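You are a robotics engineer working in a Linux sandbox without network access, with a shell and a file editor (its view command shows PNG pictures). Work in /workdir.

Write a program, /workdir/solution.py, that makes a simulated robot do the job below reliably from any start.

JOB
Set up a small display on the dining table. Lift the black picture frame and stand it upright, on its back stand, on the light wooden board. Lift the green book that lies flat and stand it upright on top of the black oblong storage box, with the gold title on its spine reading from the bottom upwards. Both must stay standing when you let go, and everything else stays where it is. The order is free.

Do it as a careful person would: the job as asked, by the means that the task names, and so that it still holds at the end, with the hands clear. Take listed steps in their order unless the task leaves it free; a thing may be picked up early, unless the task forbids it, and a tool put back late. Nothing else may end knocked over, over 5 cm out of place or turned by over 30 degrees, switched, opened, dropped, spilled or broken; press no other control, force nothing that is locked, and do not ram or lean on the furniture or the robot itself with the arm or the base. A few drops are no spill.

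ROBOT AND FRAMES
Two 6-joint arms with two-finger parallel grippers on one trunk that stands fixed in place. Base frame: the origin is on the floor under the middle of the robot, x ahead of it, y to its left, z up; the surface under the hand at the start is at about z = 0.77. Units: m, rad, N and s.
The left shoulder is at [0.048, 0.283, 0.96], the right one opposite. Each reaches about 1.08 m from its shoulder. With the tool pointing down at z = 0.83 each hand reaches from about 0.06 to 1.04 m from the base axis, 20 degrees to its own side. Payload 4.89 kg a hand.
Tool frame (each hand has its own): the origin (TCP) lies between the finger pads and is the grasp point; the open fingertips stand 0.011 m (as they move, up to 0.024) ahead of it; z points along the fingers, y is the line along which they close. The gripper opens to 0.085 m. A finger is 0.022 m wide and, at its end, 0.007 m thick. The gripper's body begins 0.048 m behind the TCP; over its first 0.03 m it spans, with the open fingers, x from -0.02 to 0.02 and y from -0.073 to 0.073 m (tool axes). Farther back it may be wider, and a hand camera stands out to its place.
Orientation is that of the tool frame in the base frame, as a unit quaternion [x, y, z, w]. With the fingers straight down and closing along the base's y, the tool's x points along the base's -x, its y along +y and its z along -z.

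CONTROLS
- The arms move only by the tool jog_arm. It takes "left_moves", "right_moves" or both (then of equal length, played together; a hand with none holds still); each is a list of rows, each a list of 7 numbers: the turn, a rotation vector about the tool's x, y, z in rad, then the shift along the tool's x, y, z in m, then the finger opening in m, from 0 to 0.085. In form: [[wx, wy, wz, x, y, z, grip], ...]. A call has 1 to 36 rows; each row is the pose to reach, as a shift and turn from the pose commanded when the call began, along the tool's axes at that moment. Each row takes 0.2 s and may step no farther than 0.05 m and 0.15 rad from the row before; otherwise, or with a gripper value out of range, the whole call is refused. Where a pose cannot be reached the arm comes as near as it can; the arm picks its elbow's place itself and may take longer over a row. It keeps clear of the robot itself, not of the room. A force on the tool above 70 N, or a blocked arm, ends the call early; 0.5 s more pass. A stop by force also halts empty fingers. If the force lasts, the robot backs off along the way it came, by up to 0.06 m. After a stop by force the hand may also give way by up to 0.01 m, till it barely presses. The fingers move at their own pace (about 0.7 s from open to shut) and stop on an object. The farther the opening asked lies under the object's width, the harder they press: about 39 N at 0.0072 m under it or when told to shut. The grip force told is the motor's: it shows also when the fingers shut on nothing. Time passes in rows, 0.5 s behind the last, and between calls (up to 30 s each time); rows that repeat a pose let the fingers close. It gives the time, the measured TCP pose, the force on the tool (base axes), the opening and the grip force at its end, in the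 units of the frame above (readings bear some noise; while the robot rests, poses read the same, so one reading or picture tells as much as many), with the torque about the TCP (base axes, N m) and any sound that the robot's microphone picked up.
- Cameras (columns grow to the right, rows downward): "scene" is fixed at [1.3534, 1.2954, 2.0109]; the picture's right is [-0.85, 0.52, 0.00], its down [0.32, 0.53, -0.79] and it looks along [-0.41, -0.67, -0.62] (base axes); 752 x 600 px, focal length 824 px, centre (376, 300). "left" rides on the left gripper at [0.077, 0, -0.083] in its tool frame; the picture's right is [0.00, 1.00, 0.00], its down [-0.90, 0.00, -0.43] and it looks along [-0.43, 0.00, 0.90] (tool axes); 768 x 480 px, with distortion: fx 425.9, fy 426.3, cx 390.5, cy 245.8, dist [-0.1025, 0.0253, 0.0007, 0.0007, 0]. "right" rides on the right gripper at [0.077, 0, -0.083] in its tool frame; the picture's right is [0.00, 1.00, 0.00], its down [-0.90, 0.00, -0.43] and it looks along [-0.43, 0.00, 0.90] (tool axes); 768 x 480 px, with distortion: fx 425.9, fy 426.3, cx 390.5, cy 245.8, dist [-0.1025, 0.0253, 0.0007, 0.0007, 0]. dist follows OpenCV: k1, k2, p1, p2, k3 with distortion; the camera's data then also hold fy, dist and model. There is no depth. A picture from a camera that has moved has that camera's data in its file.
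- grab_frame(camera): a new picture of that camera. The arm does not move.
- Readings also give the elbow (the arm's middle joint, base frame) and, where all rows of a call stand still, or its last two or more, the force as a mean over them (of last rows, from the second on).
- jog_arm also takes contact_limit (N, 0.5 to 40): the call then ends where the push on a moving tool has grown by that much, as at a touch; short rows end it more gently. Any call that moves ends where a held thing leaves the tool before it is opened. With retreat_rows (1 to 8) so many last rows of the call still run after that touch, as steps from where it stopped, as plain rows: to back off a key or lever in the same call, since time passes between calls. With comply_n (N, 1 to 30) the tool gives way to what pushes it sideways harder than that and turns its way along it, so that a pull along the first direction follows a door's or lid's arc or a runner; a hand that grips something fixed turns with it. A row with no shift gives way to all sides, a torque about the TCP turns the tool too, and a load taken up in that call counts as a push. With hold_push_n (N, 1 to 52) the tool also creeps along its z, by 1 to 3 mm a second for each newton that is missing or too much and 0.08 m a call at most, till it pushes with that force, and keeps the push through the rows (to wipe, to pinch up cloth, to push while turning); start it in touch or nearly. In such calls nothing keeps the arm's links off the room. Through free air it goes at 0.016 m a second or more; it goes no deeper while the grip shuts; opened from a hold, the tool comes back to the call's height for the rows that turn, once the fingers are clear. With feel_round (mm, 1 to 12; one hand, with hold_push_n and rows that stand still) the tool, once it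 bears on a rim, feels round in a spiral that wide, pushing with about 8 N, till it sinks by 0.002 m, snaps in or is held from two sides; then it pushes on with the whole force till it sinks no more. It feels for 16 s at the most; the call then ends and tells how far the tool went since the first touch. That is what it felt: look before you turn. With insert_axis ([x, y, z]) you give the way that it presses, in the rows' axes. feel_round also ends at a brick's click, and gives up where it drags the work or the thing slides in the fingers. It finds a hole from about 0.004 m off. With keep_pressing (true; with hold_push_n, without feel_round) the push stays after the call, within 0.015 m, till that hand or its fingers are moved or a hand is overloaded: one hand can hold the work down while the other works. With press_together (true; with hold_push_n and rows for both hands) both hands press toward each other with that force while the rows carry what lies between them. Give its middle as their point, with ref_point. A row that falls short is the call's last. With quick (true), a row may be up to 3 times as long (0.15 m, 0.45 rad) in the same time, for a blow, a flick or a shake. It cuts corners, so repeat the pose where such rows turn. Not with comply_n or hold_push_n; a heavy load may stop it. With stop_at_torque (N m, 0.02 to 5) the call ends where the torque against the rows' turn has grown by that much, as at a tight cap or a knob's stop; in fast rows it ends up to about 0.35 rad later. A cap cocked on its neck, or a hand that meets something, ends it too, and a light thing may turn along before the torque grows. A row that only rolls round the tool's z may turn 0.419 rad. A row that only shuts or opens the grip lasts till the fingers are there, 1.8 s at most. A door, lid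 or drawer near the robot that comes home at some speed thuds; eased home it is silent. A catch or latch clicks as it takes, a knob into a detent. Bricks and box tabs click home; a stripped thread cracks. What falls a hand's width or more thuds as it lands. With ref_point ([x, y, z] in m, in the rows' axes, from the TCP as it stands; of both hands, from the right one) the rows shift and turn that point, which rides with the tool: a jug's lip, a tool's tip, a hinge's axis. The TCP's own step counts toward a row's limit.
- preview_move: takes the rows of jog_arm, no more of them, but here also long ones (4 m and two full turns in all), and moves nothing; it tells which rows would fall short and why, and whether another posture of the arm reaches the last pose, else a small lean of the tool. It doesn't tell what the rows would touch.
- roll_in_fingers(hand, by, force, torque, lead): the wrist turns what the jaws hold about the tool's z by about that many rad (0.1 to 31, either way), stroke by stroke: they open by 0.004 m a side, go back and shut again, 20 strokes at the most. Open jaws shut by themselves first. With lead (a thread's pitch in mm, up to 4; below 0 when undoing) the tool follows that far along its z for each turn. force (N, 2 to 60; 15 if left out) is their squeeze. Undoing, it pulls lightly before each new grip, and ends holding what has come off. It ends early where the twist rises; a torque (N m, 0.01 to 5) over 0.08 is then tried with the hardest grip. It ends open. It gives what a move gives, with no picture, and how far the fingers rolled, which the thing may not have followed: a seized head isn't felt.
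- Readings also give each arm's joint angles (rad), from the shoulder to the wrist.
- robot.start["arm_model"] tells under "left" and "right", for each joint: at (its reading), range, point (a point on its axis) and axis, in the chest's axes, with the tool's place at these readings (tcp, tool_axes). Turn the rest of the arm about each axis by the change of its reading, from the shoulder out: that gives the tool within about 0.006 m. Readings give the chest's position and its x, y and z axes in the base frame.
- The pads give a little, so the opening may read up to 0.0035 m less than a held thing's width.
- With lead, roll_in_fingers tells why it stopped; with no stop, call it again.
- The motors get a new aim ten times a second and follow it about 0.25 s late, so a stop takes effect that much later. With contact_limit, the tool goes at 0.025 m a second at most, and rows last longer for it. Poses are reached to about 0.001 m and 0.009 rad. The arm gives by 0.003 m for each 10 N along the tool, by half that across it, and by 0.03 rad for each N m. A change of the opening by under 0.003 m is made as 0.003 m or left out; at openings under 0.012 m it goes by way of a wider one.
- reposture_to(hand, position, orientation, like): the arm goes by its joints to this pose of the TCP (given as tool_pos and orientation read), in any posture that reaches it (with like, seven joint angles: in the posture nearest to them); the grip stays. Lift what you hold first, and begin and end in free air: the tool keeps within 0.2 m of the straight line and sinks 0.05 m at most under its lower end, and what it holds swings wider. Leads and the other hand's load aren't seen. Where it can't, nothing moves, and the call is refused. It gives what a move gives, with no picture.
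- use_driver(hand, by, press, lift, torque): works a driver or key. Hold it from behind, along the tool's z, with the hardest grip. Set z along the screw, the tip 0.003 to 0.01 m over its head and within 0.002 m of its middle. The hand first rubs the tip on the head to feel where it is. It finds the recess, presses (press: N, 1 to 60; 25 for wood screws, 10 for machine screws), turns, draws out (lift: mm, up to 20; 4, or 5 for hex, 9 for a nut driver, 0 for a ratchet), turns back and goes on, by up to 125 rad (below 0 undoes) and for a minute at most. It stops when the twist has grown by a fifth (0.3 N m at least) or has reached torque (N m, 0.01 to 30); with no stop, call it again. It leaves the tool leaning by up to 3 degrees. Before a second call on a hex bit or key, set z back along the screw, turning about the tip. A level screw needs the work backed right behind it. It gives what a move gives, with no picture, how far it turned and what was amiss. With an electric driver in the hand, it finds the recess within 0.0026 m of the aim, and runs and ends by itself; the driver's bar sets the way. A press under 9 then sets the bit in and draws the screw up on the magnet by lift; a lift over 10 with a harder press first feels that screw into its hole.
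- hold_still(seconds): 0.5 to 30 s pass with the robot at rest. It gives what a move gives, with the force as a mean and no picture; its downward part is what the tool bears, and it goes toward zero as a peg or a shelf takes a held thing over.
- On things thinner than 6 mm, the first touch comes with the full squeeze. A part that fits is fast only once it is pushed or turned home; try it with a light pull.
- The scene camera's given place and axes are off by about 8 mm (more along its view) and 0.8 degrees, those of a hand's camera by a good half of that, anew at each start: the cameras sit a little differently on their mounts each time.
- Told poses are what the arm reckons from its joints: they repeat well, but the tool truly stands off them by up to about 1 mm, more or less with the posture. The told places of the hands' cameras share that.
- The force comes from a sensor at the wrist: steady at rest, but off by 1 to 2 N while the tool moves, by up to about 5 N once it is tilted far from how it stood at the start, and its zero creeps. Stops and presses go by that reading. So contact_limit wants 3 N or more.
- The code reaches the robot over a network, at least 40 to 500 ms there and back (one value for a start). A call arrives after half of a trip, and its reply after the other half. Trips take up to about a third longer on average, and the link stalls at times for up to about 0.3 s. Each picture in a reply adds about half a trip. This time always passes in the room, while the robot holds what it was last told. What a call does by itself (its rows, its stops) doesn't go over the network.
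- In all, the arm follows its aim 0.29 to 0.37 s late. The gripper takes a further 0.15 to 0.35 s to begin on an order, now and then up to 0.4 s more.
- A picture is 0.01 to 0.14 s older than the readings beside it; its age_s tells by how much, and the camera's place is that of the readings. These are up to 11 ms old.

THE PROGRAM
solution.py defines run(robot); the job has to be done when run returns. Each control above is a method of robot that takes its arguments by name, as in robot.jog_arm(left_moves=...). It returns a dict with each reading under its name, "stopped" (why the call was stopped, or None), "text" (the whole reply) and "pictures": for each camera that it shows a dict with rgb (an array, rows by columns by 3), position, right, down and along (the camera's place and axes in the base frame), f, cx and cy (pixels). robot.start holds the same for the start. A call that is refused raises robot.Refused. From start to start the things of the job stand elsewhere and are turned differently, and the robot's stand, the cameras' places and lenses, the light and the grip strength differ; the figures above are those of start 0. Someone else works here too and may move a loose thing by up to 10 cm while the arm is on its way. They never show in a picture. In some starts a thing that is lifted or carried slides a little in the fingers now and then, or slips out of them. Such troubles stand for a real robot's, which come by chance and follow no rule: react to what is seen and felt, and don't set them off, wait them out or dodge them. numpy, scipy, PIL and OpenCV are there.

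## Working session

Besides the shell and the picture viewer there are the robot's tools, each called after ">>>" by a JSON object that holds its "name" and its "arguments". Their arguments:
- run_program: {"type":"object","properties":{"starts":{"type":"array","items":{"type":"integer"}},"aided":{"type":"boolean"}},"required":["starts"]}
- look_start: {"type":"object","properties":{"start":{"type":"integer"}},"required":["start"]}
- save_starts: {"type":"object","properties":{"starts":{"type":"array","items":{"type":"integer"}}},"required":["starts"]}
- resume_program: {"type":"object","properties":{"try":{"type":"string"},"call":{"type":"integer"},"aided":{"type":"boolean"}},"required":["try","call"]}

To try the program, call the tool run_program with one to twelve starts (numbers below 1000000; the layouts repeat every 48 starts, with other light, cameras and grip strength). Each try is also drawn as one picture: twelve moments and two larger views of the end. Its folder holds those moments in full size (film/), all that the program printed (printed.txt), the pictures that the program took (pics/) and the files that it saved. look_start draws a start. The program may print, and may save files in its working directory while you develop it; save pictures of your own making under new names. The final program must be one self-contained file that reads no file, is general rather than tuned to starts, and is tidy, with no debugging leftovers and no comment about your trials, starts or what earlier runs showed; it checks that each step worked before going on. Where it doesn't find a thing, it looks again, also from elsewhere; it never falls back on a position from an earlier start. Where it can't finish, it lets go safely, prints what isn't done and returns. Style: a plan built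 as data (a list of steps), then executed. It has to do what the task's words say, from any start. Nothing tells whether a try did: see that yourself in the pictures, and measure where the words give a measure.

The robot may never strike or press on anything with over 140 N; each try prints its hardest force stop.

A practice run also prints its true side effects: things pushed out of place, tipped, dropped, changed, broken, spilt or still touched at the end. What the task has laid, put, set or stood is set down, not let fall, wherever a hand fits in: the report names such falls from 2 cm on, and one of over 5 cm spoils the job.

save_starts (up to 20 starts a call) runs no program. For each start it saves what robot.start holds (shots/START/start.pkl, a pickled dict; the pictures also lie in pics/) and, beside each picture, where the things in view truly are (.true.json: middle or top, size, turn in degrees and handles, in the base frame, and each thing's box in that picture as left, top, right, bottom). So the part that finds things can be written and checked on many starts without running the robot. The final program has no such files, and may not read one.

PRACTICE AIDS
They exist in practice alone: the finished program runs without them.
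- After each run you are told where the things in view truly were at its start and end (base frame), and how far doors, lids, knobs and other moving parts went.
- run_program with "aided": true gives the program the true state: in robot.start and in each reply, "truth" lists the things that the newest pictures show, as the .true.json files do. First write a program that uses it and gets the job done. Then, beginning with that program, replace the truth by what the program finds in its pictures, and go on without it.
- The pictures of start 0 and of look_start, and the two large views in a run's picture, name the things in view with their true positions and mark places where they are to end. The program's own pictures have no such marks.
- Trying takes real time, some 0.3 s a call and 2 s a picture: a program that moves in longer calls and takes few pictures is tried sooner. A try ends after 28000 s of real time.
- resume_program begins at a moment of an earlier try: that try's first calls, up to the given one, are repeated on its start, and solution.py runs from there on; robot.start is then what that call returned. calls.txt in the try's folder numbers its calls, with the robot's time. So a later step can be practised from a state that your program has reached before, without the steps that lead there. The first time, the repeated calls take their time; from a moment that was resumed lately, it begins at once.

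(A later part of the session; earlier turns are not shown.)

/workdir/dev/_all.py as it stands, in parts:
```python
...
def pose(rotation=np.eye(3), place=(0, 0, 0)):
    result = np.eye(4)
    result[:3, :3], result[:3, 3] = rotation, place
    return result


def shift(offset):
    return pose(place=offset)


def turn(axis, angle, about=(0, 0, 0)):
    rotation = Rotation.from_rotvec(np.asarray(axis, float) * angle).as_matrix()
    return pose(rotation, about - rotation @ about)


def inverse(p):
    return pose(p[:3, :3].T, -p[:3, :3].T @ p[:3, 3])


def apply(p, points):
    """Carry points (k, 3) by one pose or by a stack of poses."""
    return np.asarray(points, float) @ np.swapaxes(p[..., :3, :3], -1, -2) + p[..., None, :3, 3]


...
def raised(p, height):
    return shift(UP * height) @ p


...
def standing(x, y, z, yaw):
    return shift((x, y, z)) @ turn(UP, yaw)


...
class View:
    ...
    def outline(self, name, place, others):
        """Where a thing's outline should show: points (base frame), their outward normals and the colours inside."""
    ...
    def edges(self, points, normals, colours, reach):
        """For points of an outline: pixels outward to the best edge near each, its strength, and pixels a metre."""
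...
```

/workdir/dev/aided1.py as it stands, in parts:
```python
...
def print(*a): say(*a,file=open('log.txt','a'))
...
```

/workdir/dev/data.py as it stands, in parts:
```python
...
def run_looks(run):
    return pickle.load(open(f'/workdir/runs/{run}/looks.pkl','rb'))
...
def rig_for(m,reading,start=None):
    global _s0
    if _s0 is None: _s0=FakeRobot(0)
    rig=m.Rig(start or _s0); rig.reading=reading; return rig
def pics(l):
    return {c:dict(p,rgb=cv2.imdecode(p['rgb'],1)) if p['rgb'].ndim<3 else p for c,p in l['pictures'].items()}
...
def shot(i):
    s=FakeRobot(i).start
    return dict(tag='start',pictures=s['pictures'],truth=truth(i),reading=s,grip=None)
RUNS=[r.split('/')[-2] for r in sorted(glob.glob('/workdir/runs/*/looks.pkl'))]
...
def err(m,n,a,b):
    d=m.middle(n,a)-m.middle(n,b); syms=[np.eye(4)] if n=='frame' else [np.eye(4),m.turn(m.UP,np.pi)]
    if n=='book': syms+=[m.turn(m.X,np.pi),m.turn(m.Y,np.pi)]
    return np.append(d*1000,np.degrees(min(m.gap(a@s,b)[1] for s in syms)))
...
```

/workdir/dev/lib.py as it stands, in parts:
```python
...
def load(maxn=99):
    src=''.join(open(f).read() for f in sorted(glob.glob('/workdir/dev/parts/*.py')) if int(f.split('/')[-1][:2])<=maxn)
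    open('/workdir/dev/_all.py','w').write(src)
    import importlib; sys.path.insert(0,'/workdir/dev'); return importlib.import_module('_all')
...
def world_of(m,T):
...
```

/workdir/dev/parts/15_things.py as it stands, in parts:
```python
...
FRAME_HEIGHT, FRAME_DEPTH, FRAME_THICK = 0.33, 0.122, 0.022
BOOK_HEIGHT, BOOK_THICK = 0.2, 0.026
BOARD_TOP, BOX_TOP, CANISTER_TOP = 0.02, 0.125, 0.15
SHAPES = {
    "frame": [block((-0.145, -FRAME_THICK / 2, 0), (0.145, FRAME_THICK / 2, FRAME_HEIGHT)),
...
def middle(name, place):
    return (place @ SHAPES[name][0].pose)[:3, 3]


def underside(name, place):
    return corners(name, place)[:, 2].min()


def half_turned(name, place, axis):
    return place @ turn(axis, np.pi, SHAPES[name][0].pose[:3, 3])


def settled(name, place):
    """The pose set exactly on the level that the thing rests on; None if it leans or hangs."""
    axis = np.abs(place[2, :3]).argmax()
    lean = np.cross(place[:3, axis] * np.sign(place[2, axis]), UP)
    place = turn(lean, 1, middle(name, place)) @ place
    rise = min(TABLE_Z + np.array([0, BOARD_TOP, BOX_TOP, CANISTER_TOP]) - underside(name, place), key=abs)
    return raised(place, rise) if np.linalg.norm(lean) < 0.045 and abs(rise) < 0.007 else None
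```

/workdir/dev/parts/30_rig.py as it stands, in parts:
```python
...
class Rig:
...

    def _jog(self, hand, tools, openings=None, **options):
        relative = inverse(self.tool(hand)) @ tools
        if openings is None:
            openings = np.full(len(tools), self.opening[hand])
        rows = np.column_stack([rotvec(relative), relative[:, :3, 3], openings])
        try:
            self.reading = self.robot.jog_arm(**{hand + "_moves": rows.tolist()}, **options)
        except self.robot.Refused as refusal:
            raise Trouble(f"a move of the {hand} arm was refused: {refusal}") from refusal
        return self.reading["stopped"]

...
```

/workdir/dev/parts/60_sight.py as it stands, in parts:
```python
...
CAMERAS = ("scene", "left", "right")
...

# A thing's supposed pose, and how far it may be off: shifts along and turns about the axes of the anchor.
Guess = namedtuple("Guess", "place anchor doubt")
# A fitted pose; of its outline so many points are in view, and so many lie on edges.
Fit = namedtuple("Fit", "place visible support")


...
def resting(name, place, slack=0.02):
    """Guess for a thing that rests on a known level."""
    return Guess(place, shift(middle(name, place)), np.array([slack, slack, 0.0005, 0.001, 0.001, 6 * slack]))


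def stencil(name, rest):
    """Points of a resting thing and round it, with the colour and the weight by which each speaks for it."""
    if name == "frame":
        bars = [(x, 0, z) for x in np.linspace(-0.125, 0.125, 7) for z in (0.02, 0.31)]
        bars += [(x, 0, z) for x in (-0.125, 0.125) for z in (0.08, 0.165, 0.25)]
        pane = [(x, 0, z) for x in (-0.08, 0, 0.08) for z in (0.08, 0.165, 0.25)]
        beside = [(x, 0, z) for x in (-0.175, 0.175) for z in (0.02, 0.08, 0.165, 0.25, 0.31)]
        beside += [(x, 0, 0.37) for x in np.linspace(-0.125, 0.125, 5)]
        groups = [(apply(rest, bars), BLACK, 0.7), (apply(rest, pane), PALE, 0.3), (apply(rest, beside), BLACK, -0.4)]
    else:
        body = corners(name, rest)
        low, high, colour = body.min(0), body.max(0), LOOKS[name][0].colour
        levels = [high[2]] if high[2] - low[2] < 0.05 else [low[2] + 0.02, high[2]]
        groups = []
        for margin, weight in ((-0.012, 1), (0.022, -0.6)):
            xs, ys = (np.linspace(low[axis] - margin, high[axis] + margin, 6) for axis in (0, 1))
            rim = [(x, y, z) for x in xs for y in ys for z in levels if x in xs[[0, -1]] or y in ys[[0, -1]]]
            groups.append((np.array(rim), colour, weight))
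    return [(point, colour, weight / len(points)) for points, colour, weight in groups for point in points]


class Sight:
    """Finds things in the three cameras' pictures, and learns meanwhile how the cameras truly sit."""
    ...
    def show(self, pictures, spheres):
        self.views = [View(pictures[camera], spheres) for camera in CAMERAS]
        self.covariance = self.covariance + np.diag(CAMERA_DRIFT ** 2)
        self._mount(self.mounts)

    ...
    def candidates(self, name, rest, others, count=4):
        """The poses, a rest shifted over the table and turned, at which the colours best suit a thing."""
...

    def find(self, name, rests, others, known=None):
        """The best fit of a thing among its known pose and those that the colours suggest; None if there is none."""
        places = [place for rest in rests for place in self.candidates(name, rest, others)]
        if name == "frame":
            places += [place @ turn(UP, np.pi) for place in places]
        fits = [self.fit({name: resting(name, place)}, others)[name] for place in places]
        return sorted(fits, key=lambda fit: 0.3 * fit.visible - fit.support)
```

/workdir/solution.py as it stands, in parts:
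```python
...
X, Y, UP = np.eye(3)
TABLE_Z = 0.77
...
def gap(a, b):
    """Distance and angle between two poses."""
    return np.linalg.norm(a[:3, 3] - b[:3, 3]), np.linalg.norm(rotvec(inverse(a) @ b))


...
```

```bash
cd /workdir/dev; python - <<'EOF'
import re
p='parts/60_sight.py'; s=open(p).read()
s=s[:s.index("    def find(self")].rstrip()+'''


class Scene:
    """Where the things were last seen, and how a held one sits in the hand (grip: the tool's pose in its frame)."""

    def __init__(self, rig):
        self.rig, self.sight = rig, Sight()
        self.places, self.seen = {}, set()
        self.held = self.hand = self.grip = None

    def look(self, pictures=None):
        self.sight.show(pictures or self.rig.pictures(CAMERAS), self.rig.all_spheres())
        if self.held:
            self.places[self.held] = self.rig.tool(self.hand) @ inverse(self.grip)
        guesses = {}
        for name in RESTS:
            if guess := self._in_hand(name) if name == self.held else self._at_rest(name):
                guesses[name], self.places[name] = guess, guess.place
        self.seen = set(guesses)
        if guesses:
            for name, fit in self.sight.fit(guesses, self.places, learn=True).items():
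                self.places[name] = fit.place
        if self.held:
            self.grip = inverse(self.places[self.held]) @ self.rig.tool(self.hand)
        if self.held != "book" and "book" in guesses:
            if abs(underside("book", self.places["book"]) - TABLE_Z - CANISTER_TOP) < 0.005:
                self.places["canister"] = standing(*middle("book", self.places["book"])[:2], TABLE_Z, 0)

    def _fit(self, name, guess):
        return self.sight.fit({name: guess}, self.places)[name]

    def _in_hand(self, name):
        """A held thing may have slid or swivelled between the pads, but hardly moved any other way."""
        tool, doubt = self.rig.tool(self.hand), np.array([0.01, 0.001, 0.02, 0.03, 0.1, 0.015])
        fits = [self._fit(name, Guess(raised(self.places[name], -slide), tool, doubt)) for slide in (0, 0.018, 0.036)]
        best = max(fits, key=Fit.merit)
        return Guess(best.place, tool, doubt) if best.holds(40, 0.45) else None

    def _at_rest(self, name):
        """A thing is where it was if its outline still suits well there; else the whole table is searched for it."""
        known, fits = self.places.get(name), []
        if known is not None:
            fits = [fit for fit in self._ways_round(name, known, 8) if fit.holds(30, 0.45)]
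        if not any(fit.holds(30, 0.75) for fit in fits):
            others = {other: place for other, place in self.places.items() if other != name}
            for rest in RESTS[name]:
                for place in self.sight.candidates(name, rest, others):
                    fits += [fit for fit in self._ways_round(name, place, 0) if fit.holds(60, 0.6)]
        if not fits:
            return None
        place = max(fits, key=Fit.merit).place
        if known is not None:
            place = min(lookalikes(name, place), key=lambda alike: gap(alike, known)[1])
        level = settled(name, place)
        return loose(name, place) if level is None else resting(name, level)

    def _ways_round(self, name, place, habit):
        """Fits from a pose. The frame is also tried facing about, which has to win by more than the habit."""
        if name in ("board", "box"):
            return [self._fit(name, resting(name, place))]
        fit = self._fit(name, loose(name, place))
        if name == "frame":
            about = self._fit(name, loose(name, half_turned(name, fit.place, UP)))
            if about.merit() > fit.merit() + habit:
                return [about]
        return [fit]
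'''
s=s.replace('''# A fitted pose; of its outline so many points are in view, and so many lie on edges.
Fit = namedtuple("Fit", "place visible support")
''','''

class Fit(namedtuple("Fit", "place visible support")):
    """A fitted pose; of its outline so many points are in view, and so many lie on edges."""

    def merit(self):
        return self.support - 0.3 * self.visible

    def holds(self, points, share):
        return self.visible >= points and self.support >= share * self.visible
''')
s=s.replace('''def stencil(name, rest):''','''def loose(name, place):
    """Guess for a thing that may also lean a little, or rest on another."""
    return Guess(place, shift(middle(name, place)), np.array([0.02, 0.02, 0.005, 0.03, 0.03, 0.12]))


def stencil(name, rest):''')
s=s.replace('''# A thing's supposed pose''','''# The ways in which each thing is looked for, in this order.
UPRIGHT = shift(UP * TABLE_Z)
FLAT = pose([[0, 0, -1], [1, 0, 0], [0, -1, 0]], (BOOK_HEIGHT / 2, 0, TABLE_Z + BOOK_THICK / 2))
RESTS = {"book": [raised(FLAT, CANISTER_TOP), raised(UPRIGHT, BOX_TOP), raised(FLAT, BOX_TOP), FLAT, UPRIGHT],
         "frame": [UPRIGHT, raised(UPRIGHT, BOARD_TOP)], "box": [UPRIGHT], "board": [UPRIGHT]}

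# A thing's supposed pose''')
s='\n'+s if not s.startswith('\n\n') else s
open(p,'w').write(s)

p='parts/15_things.py'; s=open(p).read()
s=s.replace('''def settled(name, place):''','''def lookalikes(name, place):
    """All the poses at which a thing has the same outline."""
    axes = {"frame": [], "book": [X, Y, UP]}.get(name, [UP])
    return [place] + [half_turned(name, place, axis) for axis in axes]


def settled(name, place):''')
open(p,'w').write(s)

p='parts/30_rig.py'; s=open(p).read()
s=s.replace('''    def _jog(self''','''    def all_spheres(self):
        return [np.concatenate(column) for column in zip(*map(self.spheres, self.arms))]

    def pictures(self, cameras):
        return {camera: self.robot.grab_frame(camera=camera)["pictures"][camera] for camera in cameras}

    def _jog(self''')
open(p,'w').write(s)
EOF
cat > p6.py <<'EOF'
from data import *
m=load(60)
L=[(r,run_looks(r)[0]) for r in RUNS] if sys.argv[1]=='s' else [(i,shot(i)) for i in range(36)]
for r,l in L:
    rig=rig_for(m,l['reading']); T=world_of(m,l['truth']); S=m.Scene(rig); t=time.time(); S.look(pics(l))
    print(r,'%.1fs'%(time.time()-t),' '.join('%s%s'%(n[:3],np.round(err(m,n,S.places[n],T[n])).astype(int)) if n in S.places else n+' MISSING' for n in T if n!='canister'),'canister' in S.places)
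EOF
python p6.py s > /tmp/a & python p6.py h > /tmp/b; wait; cat /tmp/a /tmp/b
```

```text
005_start0 12.2s fra[ 1 -3  0  0] boa[ 0 -5  0  0] boo[1 0 0 0] box[ 1 -3  0  0] True
005_start10 11.8s fra[ 8 -3  0  1] boa[ 7 -5  0  0] boo[ 3 -4 -3  0] box[ 4 -3  0  0] True
005_start21 10.9s fra[-2  1  0  0] boa[1 1 0 0] boo[ 15  -7 -25   1] box[-1 -1  0  0] False
005_start24 13.4s fra[ 3 -2  0  0] boa[ 3 -3  0  0] boo[ 2 -2  0  0] box[ 2 -2  0  0] True
007_start0 12.9s fra[ 1 -3  0  0] boa[ 0 -5  0  0] boo[ 1 -1  0  0] box[ 1 -3  0  0] True
007_start1 16.5s fra[-7  0  0  0] boa[-5  0  0  0] boo[-5 -1  0  0] box[-7 -1  0  0] True
007_start11 15.6s fra[0 2 0 1] boa[2 1 0 1] boo[-1 -1 -5  1] box[-4  0  0  0] False
007_start12 9.8s fra[5 2 0 1] boa[4 4 0 0] boo[4 3 0 0] box[6 1 0 0] True
007_start13 8.1s fra[2 3 0 0] boa[2 1 0 0] boo[2 1 0 1] box[0 4 0 0] True
007_start2 7.5s fra[ 3 -5  0  0] boa[-1 -6  0  0] boo[ 3 -1  0  0] box[ 5 -3  0  1] True
007_start3 7.7s fra[0 0 0 0] boa[1 1 0 1] boo[1 3 0 0] box[1 1 0 0] True
007_start4 8.5s fra[ 1 -8  0  1] boa[-2 -6  0  0] boo[-1 -4  0  0] box[ 1 -5  0  0] True
007_start6 9.2s fra[6 3 0 1] boa[5 3 0 0] boo[4 4 0 0] box[5 5 0 0] True
007_start7 8.2s fra[-4 -2  0  0] boa[-4  1  0  1] boo[-3  2  0  0] box[-1 -1  0  1] True
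007_start8 9.4s fra[-1  1  0  0] boa[-1  0  0  1] boo[1 2 0 0] box[1 2 0 0] True
007_start9 8.9s fra[3 1 0 0] boa[1 1 0 1] boo[1 2 0 0] box[2 3 0 0] True
0 9.3s fra[-1  0  0  0] boa[-2 -1  0  0] boo[-2  1  0  0] box[-1 -1  0  0] True
1 11.4s fra[-4  0  0  0] boa[-3  1  0  0] boo[-2  0  0  0] box[-2 -1  0  1] True
2 9.7s fra[-2 -1  0  0] boa[-8 -1  0  0] boo[-1  5  0  0] box[2 0 0 1] True
3 10.6s fra[-3  2  0  1] boa[-2  3  0  1] boo[-1  2  0  0] box[-1  3  0  0] True
4 10.2s fra[ 2 -7 20  1] boa[ 0 -6  0  0] boo[ 2 -3  0  0] box[ 3 -5  0  0] True
5 10.9s fra[ 1 -2  0  0] boa[ 0 -4  0  0] boo[ 12   0 -25   0] box[ 1 -4  0  0] False
6 14.1s fra[4 1 0 1] boa[ 4 -1  0  0] boo[2 1 0 0] box[3 3 0 0] True
7 12.4s fra[-2 -2  0  0] boa[-2  1  0  0] boo[0 1 0 0] box[-1 -1  0  0] True
8 9.7s fra[-1 -1  0  0] boa[ 0 -1  0  1] boo[0 1 0 0] box[ 1 -1  0  0] True
9 8.3s fra[5 0 0 0] boa[4 2 0 1] boo[2 2 0 0] box[3 4 0 0] True
10 6.6s fra[ 4 -4  0  0] boa[ 4 -4  0  0] boo[ 1 -3  0  0] box[ 2 -4  0  0] True
11 6.7s fra[-2  3  0  1] boa[0 3 0 1] boo[-3  1  0  0] box[-6  3  0  0] True
12 6.5s fra[5 0 0 1] boa[4 1 0 0] boo[ 3  0 -1  0] box[ 5 -1  0  0] True
13 6.5s fra[1 4 0 0] boa[2 1 0 0] boo[0 3 0 0] box[-1  5  0  1] True
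14 7.8s fra[-1  6  0  0] boa[-1  3  0  0] boo[-4  2  0  0] box[-2  4  0  0] True
15 7.4s fra[ 5 -1  0  0] boa[ 5 -2  0  0] boo[ 4 -1  0  0] box[6 1 0 1] True
16 5.9s fra[2 2 0 1] boa[5 0 0 0] boo[ 5 -4  0  0] box MISSING True
17 7.6s fra[ 1 -6  0  1] boa[ 1 -3  0  0] boo[  3  -8 -25   0] box[3 3 0 0] False
18 6.0s fra[-4  2  0  1] boa[-2  0  0  0] boo[-5 -1  0  0] box[-3 -3  0  1] True
19 4.8s fra[1 4 0 1] boa[0 3 0 0] boo[0 5 0 0] box[0 6 0 0] True
20 3.8s fra[0 3 0 0] boa[0 2 0 0] boo[0 1 0 0] box[1 2 0 0] True
21 5.0s fra[-6  1  0  1] boa[-3  2  0  0] boo[-1  1 -4  1] box[-2 -1  0  0] False
22 3.4s fra[ 1 -4  0  0] boa[ 1 -2  0  1] boo[ 0 -3  0  0] box[ 3 -5  0  1] True
23 3.0s fra[-2 -4  0  1] boa[-3 -5  0  0] boo[-3 -7  0  0] box[-1 -5  0  0] True
24 2.9s fra[1 1 0 0] boa[1 1 0 0] boo[0 2 0 0] box[0 1 0 0] True
25 4.1s fra[-2 -1  0  1] boa[-5 -2  0  1] boo[-7  3  0  0] box[-6  5  0  0] True
26 4.6s fra[ 4 -1  0  0] boa[ 0 -2  0  1] boo[-1  0  0  0] box[-1  4  0  1] True
27 4.3s fra[-2 -2  0  1] boa[-3  0  0  0] boo[-2 -1  0  0] box[ 0 -3  0  0] True
28 3.0s fra[ 2 -4  0  0] boa[ 2 -3  0  0] boo[ 1 -2  0  0] box[ 3 -1  0  1] True
29 3.6s fra[-4  3  0  0] boa[-2  2  0  0] boo[-1  1  0  0] box[0 1 0 1] True
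30 3.1s fra[3 2 0 0] boa[4 1 0 0] boo[1 0 0 0] box[-1  1  0  1] True
31 3.2s fra[-3  6  0  0] boa[-5  4  0  0] boo[-5  1  4  2] box[-5  5  0  0] True
32 3.6s fra[-1  3  0  0] boa[-1  4  0  0] boo[1 3 0 0] box[1 4 0 1] True
33 3.3s fra[1 1 0 0] boa[0 2 0 0] boo[-2  2  0  0] box[-2  3  0  1] True
34 3.3s fra[ 2 -1  0  0] boa[ 3 -7  0  0] boo[ 1 -3  0  0] box[ 2 -2  0  0] True
35 3.3s fra[-3 -1  0  0] boa[ 0 -2  0  0] boo[-1 -3  0  0] box[ 0 -4  0  0] True
```

```bash
cd /workdir/dev; python - <<'EOF'
p='parts/15_things.py'; s=open(p).read()
s=s[:s.index("def settled(name, place):")]+'''def overhang(points, base, place):
    """How far points stand out over the rim of the board or the box, seen from above."""
    return (np.abs(apply(inverse(place), points)[:, :2]) - SHAPES[base][0].half[:2]).max()


def settled(name, place, world):
    """The pose set exactly on the level that the thing rests on; None if it leans or hangs."""
    axis, centre = np.abs(place[2, :3]).argmax(), middle(name, place)
    lean = np.cross(place[:3, axis] * np.sign(place[2, axis]), UP)
    place = turn(lean, 1, centre) @ place
    levels = [0, CANISTER_TOP] if name == "book" else [0]
    levels += [top for base, top in TOPS.items() if base in world and overhang(centre, base, world[base]) < 0]
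    rise = min(TABLE_Z + np.array(levels) - underside(name, place), key=abs)
    return raised(place, rise) if np.linalg.norm(lean) < 0.045 and abs(rise) < 0.007 else None
'''
s=s.replace('''SHAPES = {''','''TOPS = {"board": BOARD_TOP, "box": BOX_TOP}
SHAPES = {''')
open(p,'w').write(s)

p='parts/60_sight.py'; s=open(p).read()
s=s[:s.index("    def _at_rest(self")]+'''    def _at_rest(self, name):
        """A thing is where it was if its outline still suits well there; else the whole table is searched for it."""
        known, fits = self.places.get(name), []
        level = None if known is None else settled(name, known, self.places)
        if known is not None:
            guess = loose(name, known) if level is None else resting(name, level)
            fits = [fit for fit in [self._facing(name, guess, 8)] if fit.holds(30, 0.45)]
        if not any(fit.holds(30, 0.75) for fit in fits):
            others = {other: place for other, place in self.places.items() if other != name}
            places = [place for rest in RESTS[name] for place in self.sight.candidates(name, rest, others)]
            guesses = [resting(name, place) for place in places if settled(name, place, others) is not None]
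            if known is not None and level is None:
                guesses += [loose(name, place @ lean) for place in places for lean in LEANS.get(name, ())]
            fits += [fit for fit in (self._facing(name, guess, 0) for guess in guesses) if fit.holds(60, 0.6)]
        if not fits:
            return None
        place = max(fits, key=Fit.merit).place
        if known is not None:
            place = min(lookalikes(name, place), key=lambda alike: gap(alike, known)[1])
        level = settled(name, place, self.places)
        return loose(name, place) if level is None else resting(name, level)

    def _facing(self, name, guess, habit):
        """The fit from a guess. The frame is also tried facing about, which has to win by more than the habit."""
        fit = self._fit(name, guess)
        if name == "frame":
            about = self._fit(name, guess._replace(place=half_turned(name, fit.place, UP)))
            return about if about.merit() > fit.merit() + habit else fit
        return fit
'''
s=s.replace('''"box": [UPRIGHT], "board": [UPRIGHT]}
''','''"box": [UPRIGHT], "board": [UPRIGHT]}
# A frame that has slipped from the hand may stand with one side on the board.
LEANS = {"frame": [turn(axis, sign * angle, UP * FRAME_HEIGHT / 2)
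                   for axis, angle in ((X, 0.15), (Y, 0.08)) for sign in (1, -1)]}
''')
open(p,'w').write(s)
EOF
export OMP_NUM_THREADS=1 OPENBLAS_NUM_THREADS=1; python p6.py s > /tmp/a & python p6.py h > /tmp/b; wait; cat /tmp/a /tmp/b | awk '{print}' | cut -c1-120 | grep -E 'MISS|False|[0-9][0-9][] ]|^(0|1|2) '
```

```text
005_start10 4.0s fra[ 7 -2  0  1] boa[ 6 -4  0  0] boo[ 3 -3  0  0] box[ 4 -2  0  0] True
005_start21 5.3s fra[0 1 0 0] boa[3 2 0 0] boo[4 1 0 0] box[1 0 0 0] True
005_start24 6.1s fra[ 3 -2  0  0] boa[ 3 -3  0  0] boo[ 2 -2  0  0] box[ 2 -2  0  0] True
007_start11 7.2s fra[-2  4  0  1] boa[1 4 0 1] boo[-2  2  0  0] box[-6  3  0  0] True
007_start12 7.9s fra[5 2 0 1] boa[4 4 0 0] boo[4 3 0 0] box[6 1 0 0] True
007_start13 5.8s fra[2 3 0 0] boa[2 1 0 0] boo[2 1 0 1] box[0 4 0 0] True
0 5.4s fra[-1  0  0  0] boa[-2 -1  0  0] boo[-2  1  0  0] box[-1 -1  0  0] True
1 5.8s fra[-4  0  0  0] boa[-3  1  0  0] boo[-2  0  0  0] box[-2 -1  0  1] True
2 5.1s fra[-2 -1  0  0] boa[-7 -1  0  0] boo[-1  5  0  0] box[2 0 0 1] True
10 6.9s fra[ 4 -4  0  0] boa[ 4 -4  0  0] boo[ 1 -3  0  0] box[ 2 -4  0  0] True
11 7.1s fra[-2  3  0  1] boa[0 3 0 1] boo[-3  1  0  0] box[-6  3  0  0] True
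12 7.7s fra[5 0 0 1] boa[4 2 0 0] boo[3 0 0 0] box[5 0 0 0] True
13 7.8s fra[1 4 0 0] boa[2 2 0 0] boo[0 3 0 0] box[-1  5  0  1] True
14 8.2s fra[-1  6  0  0] boa[-1  3  0  0] boo[-4  2  0  0] box[-2  4  0  0] True
15 8.5s fra[ 5 -1  0  0] boa[ 5 -2  0  0] boo[ 4 -1  0  0] box[6 1 0 1] True
16 8.3s fra[2 2 0 1] boa[5 0 0 0] boo[ 5 -4  0  0] box MISSING True
17 8.0s fra[ 1 -7  0  1] boa[ 3 -2  0  0] boo[-1  1  0  0] box[1 0 0 0] True
18 6.7s fra[-4  2  0  1] boa[-2  0  0  0] boo[-5 -1  0  0] box[-3 -3  0  1] True
19 5.7s fra[1 4 0 1] boa[0 3 0 0] boo[0 5 0 0] box[0 6 0 0] True
20 4.9s fra[0 3 0 0] boa[0 2 0 0] boo[0 1 0 0] box[1 2 0 0] True
21 5.0s fra[-4  3  0  1] boa[-3  3  0  0] boo[-2  2  0  0] box[-2  1  0  0] True
22 4.5s fra[ 1 -4  0  0] boa[ 1 -2  0  1] boo[ 0 -3  0  0] box[ 3 -5  0  1] True
23 4.0s fra[-2 -4  0  1] boa[-3 -5  0  0] boo[-3 -7  0  0] box[-1 -5  0  0] True
24 3.5s fra[1 1 0 0] boa[1 1 0 0] boo[0 2 0 0] box[0 1 0 0] True
25 2.4s fra[-2 -1  0  1] boa[-5 -2  0  1] boo[-7  3  0  0] box[-6  5  0  0] True
26 2.4s fra[ 4 -1  0  0] boa[ 0 -2  0  1] boo[-1  0  0  0] box[-1  4  0  1] True
27 2.6s fra[-2 -2  0  1] boa[-3  0  0  0] boo[-2 -1  0  0] box[ 0 -3  0  0] True
28 2.5s fra[ 2 -4  0  0] boa[ 2 -3  0  0] boo[ 1 -2  0  0] box[ 3 -1  0  1] True
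29 2.6s fra[-4  3  0  0] boa[-2  2  0  0] boo[-1  1  0  0] box[0 1 0 1] True
30 3.7s fra[3 2 0 0] boa[4 1 0 0] boo[1 0 0 0] box[-1  1  0  1] True
31 3.7s fra[-3  5  0  0] boa[-4  4  0  0] boo[-4  2  0  1] box[-5  4  0  1] True
32 3.8s fra[-1  3  0  0] boa[-1  4  0  0] boo[1 3 0 0] box[1 4 0 1] True
33 3.6s fra[1 1 0 0] boa[0 2 0 0] boo[-2  2  0  0] box[-2  3  0  1] True
34 3.3s fra[ 3 -1  0  0] boa[ 3 -7  0  0] boo[ 1 -3  0  0] box[ 2 -2  0  0] True
35 3.4s fra[-3 -1  0  0] boa[ 0 -2  0  0] boo[-1 -3  0  0] box[ 0 -4  0  0] True
```

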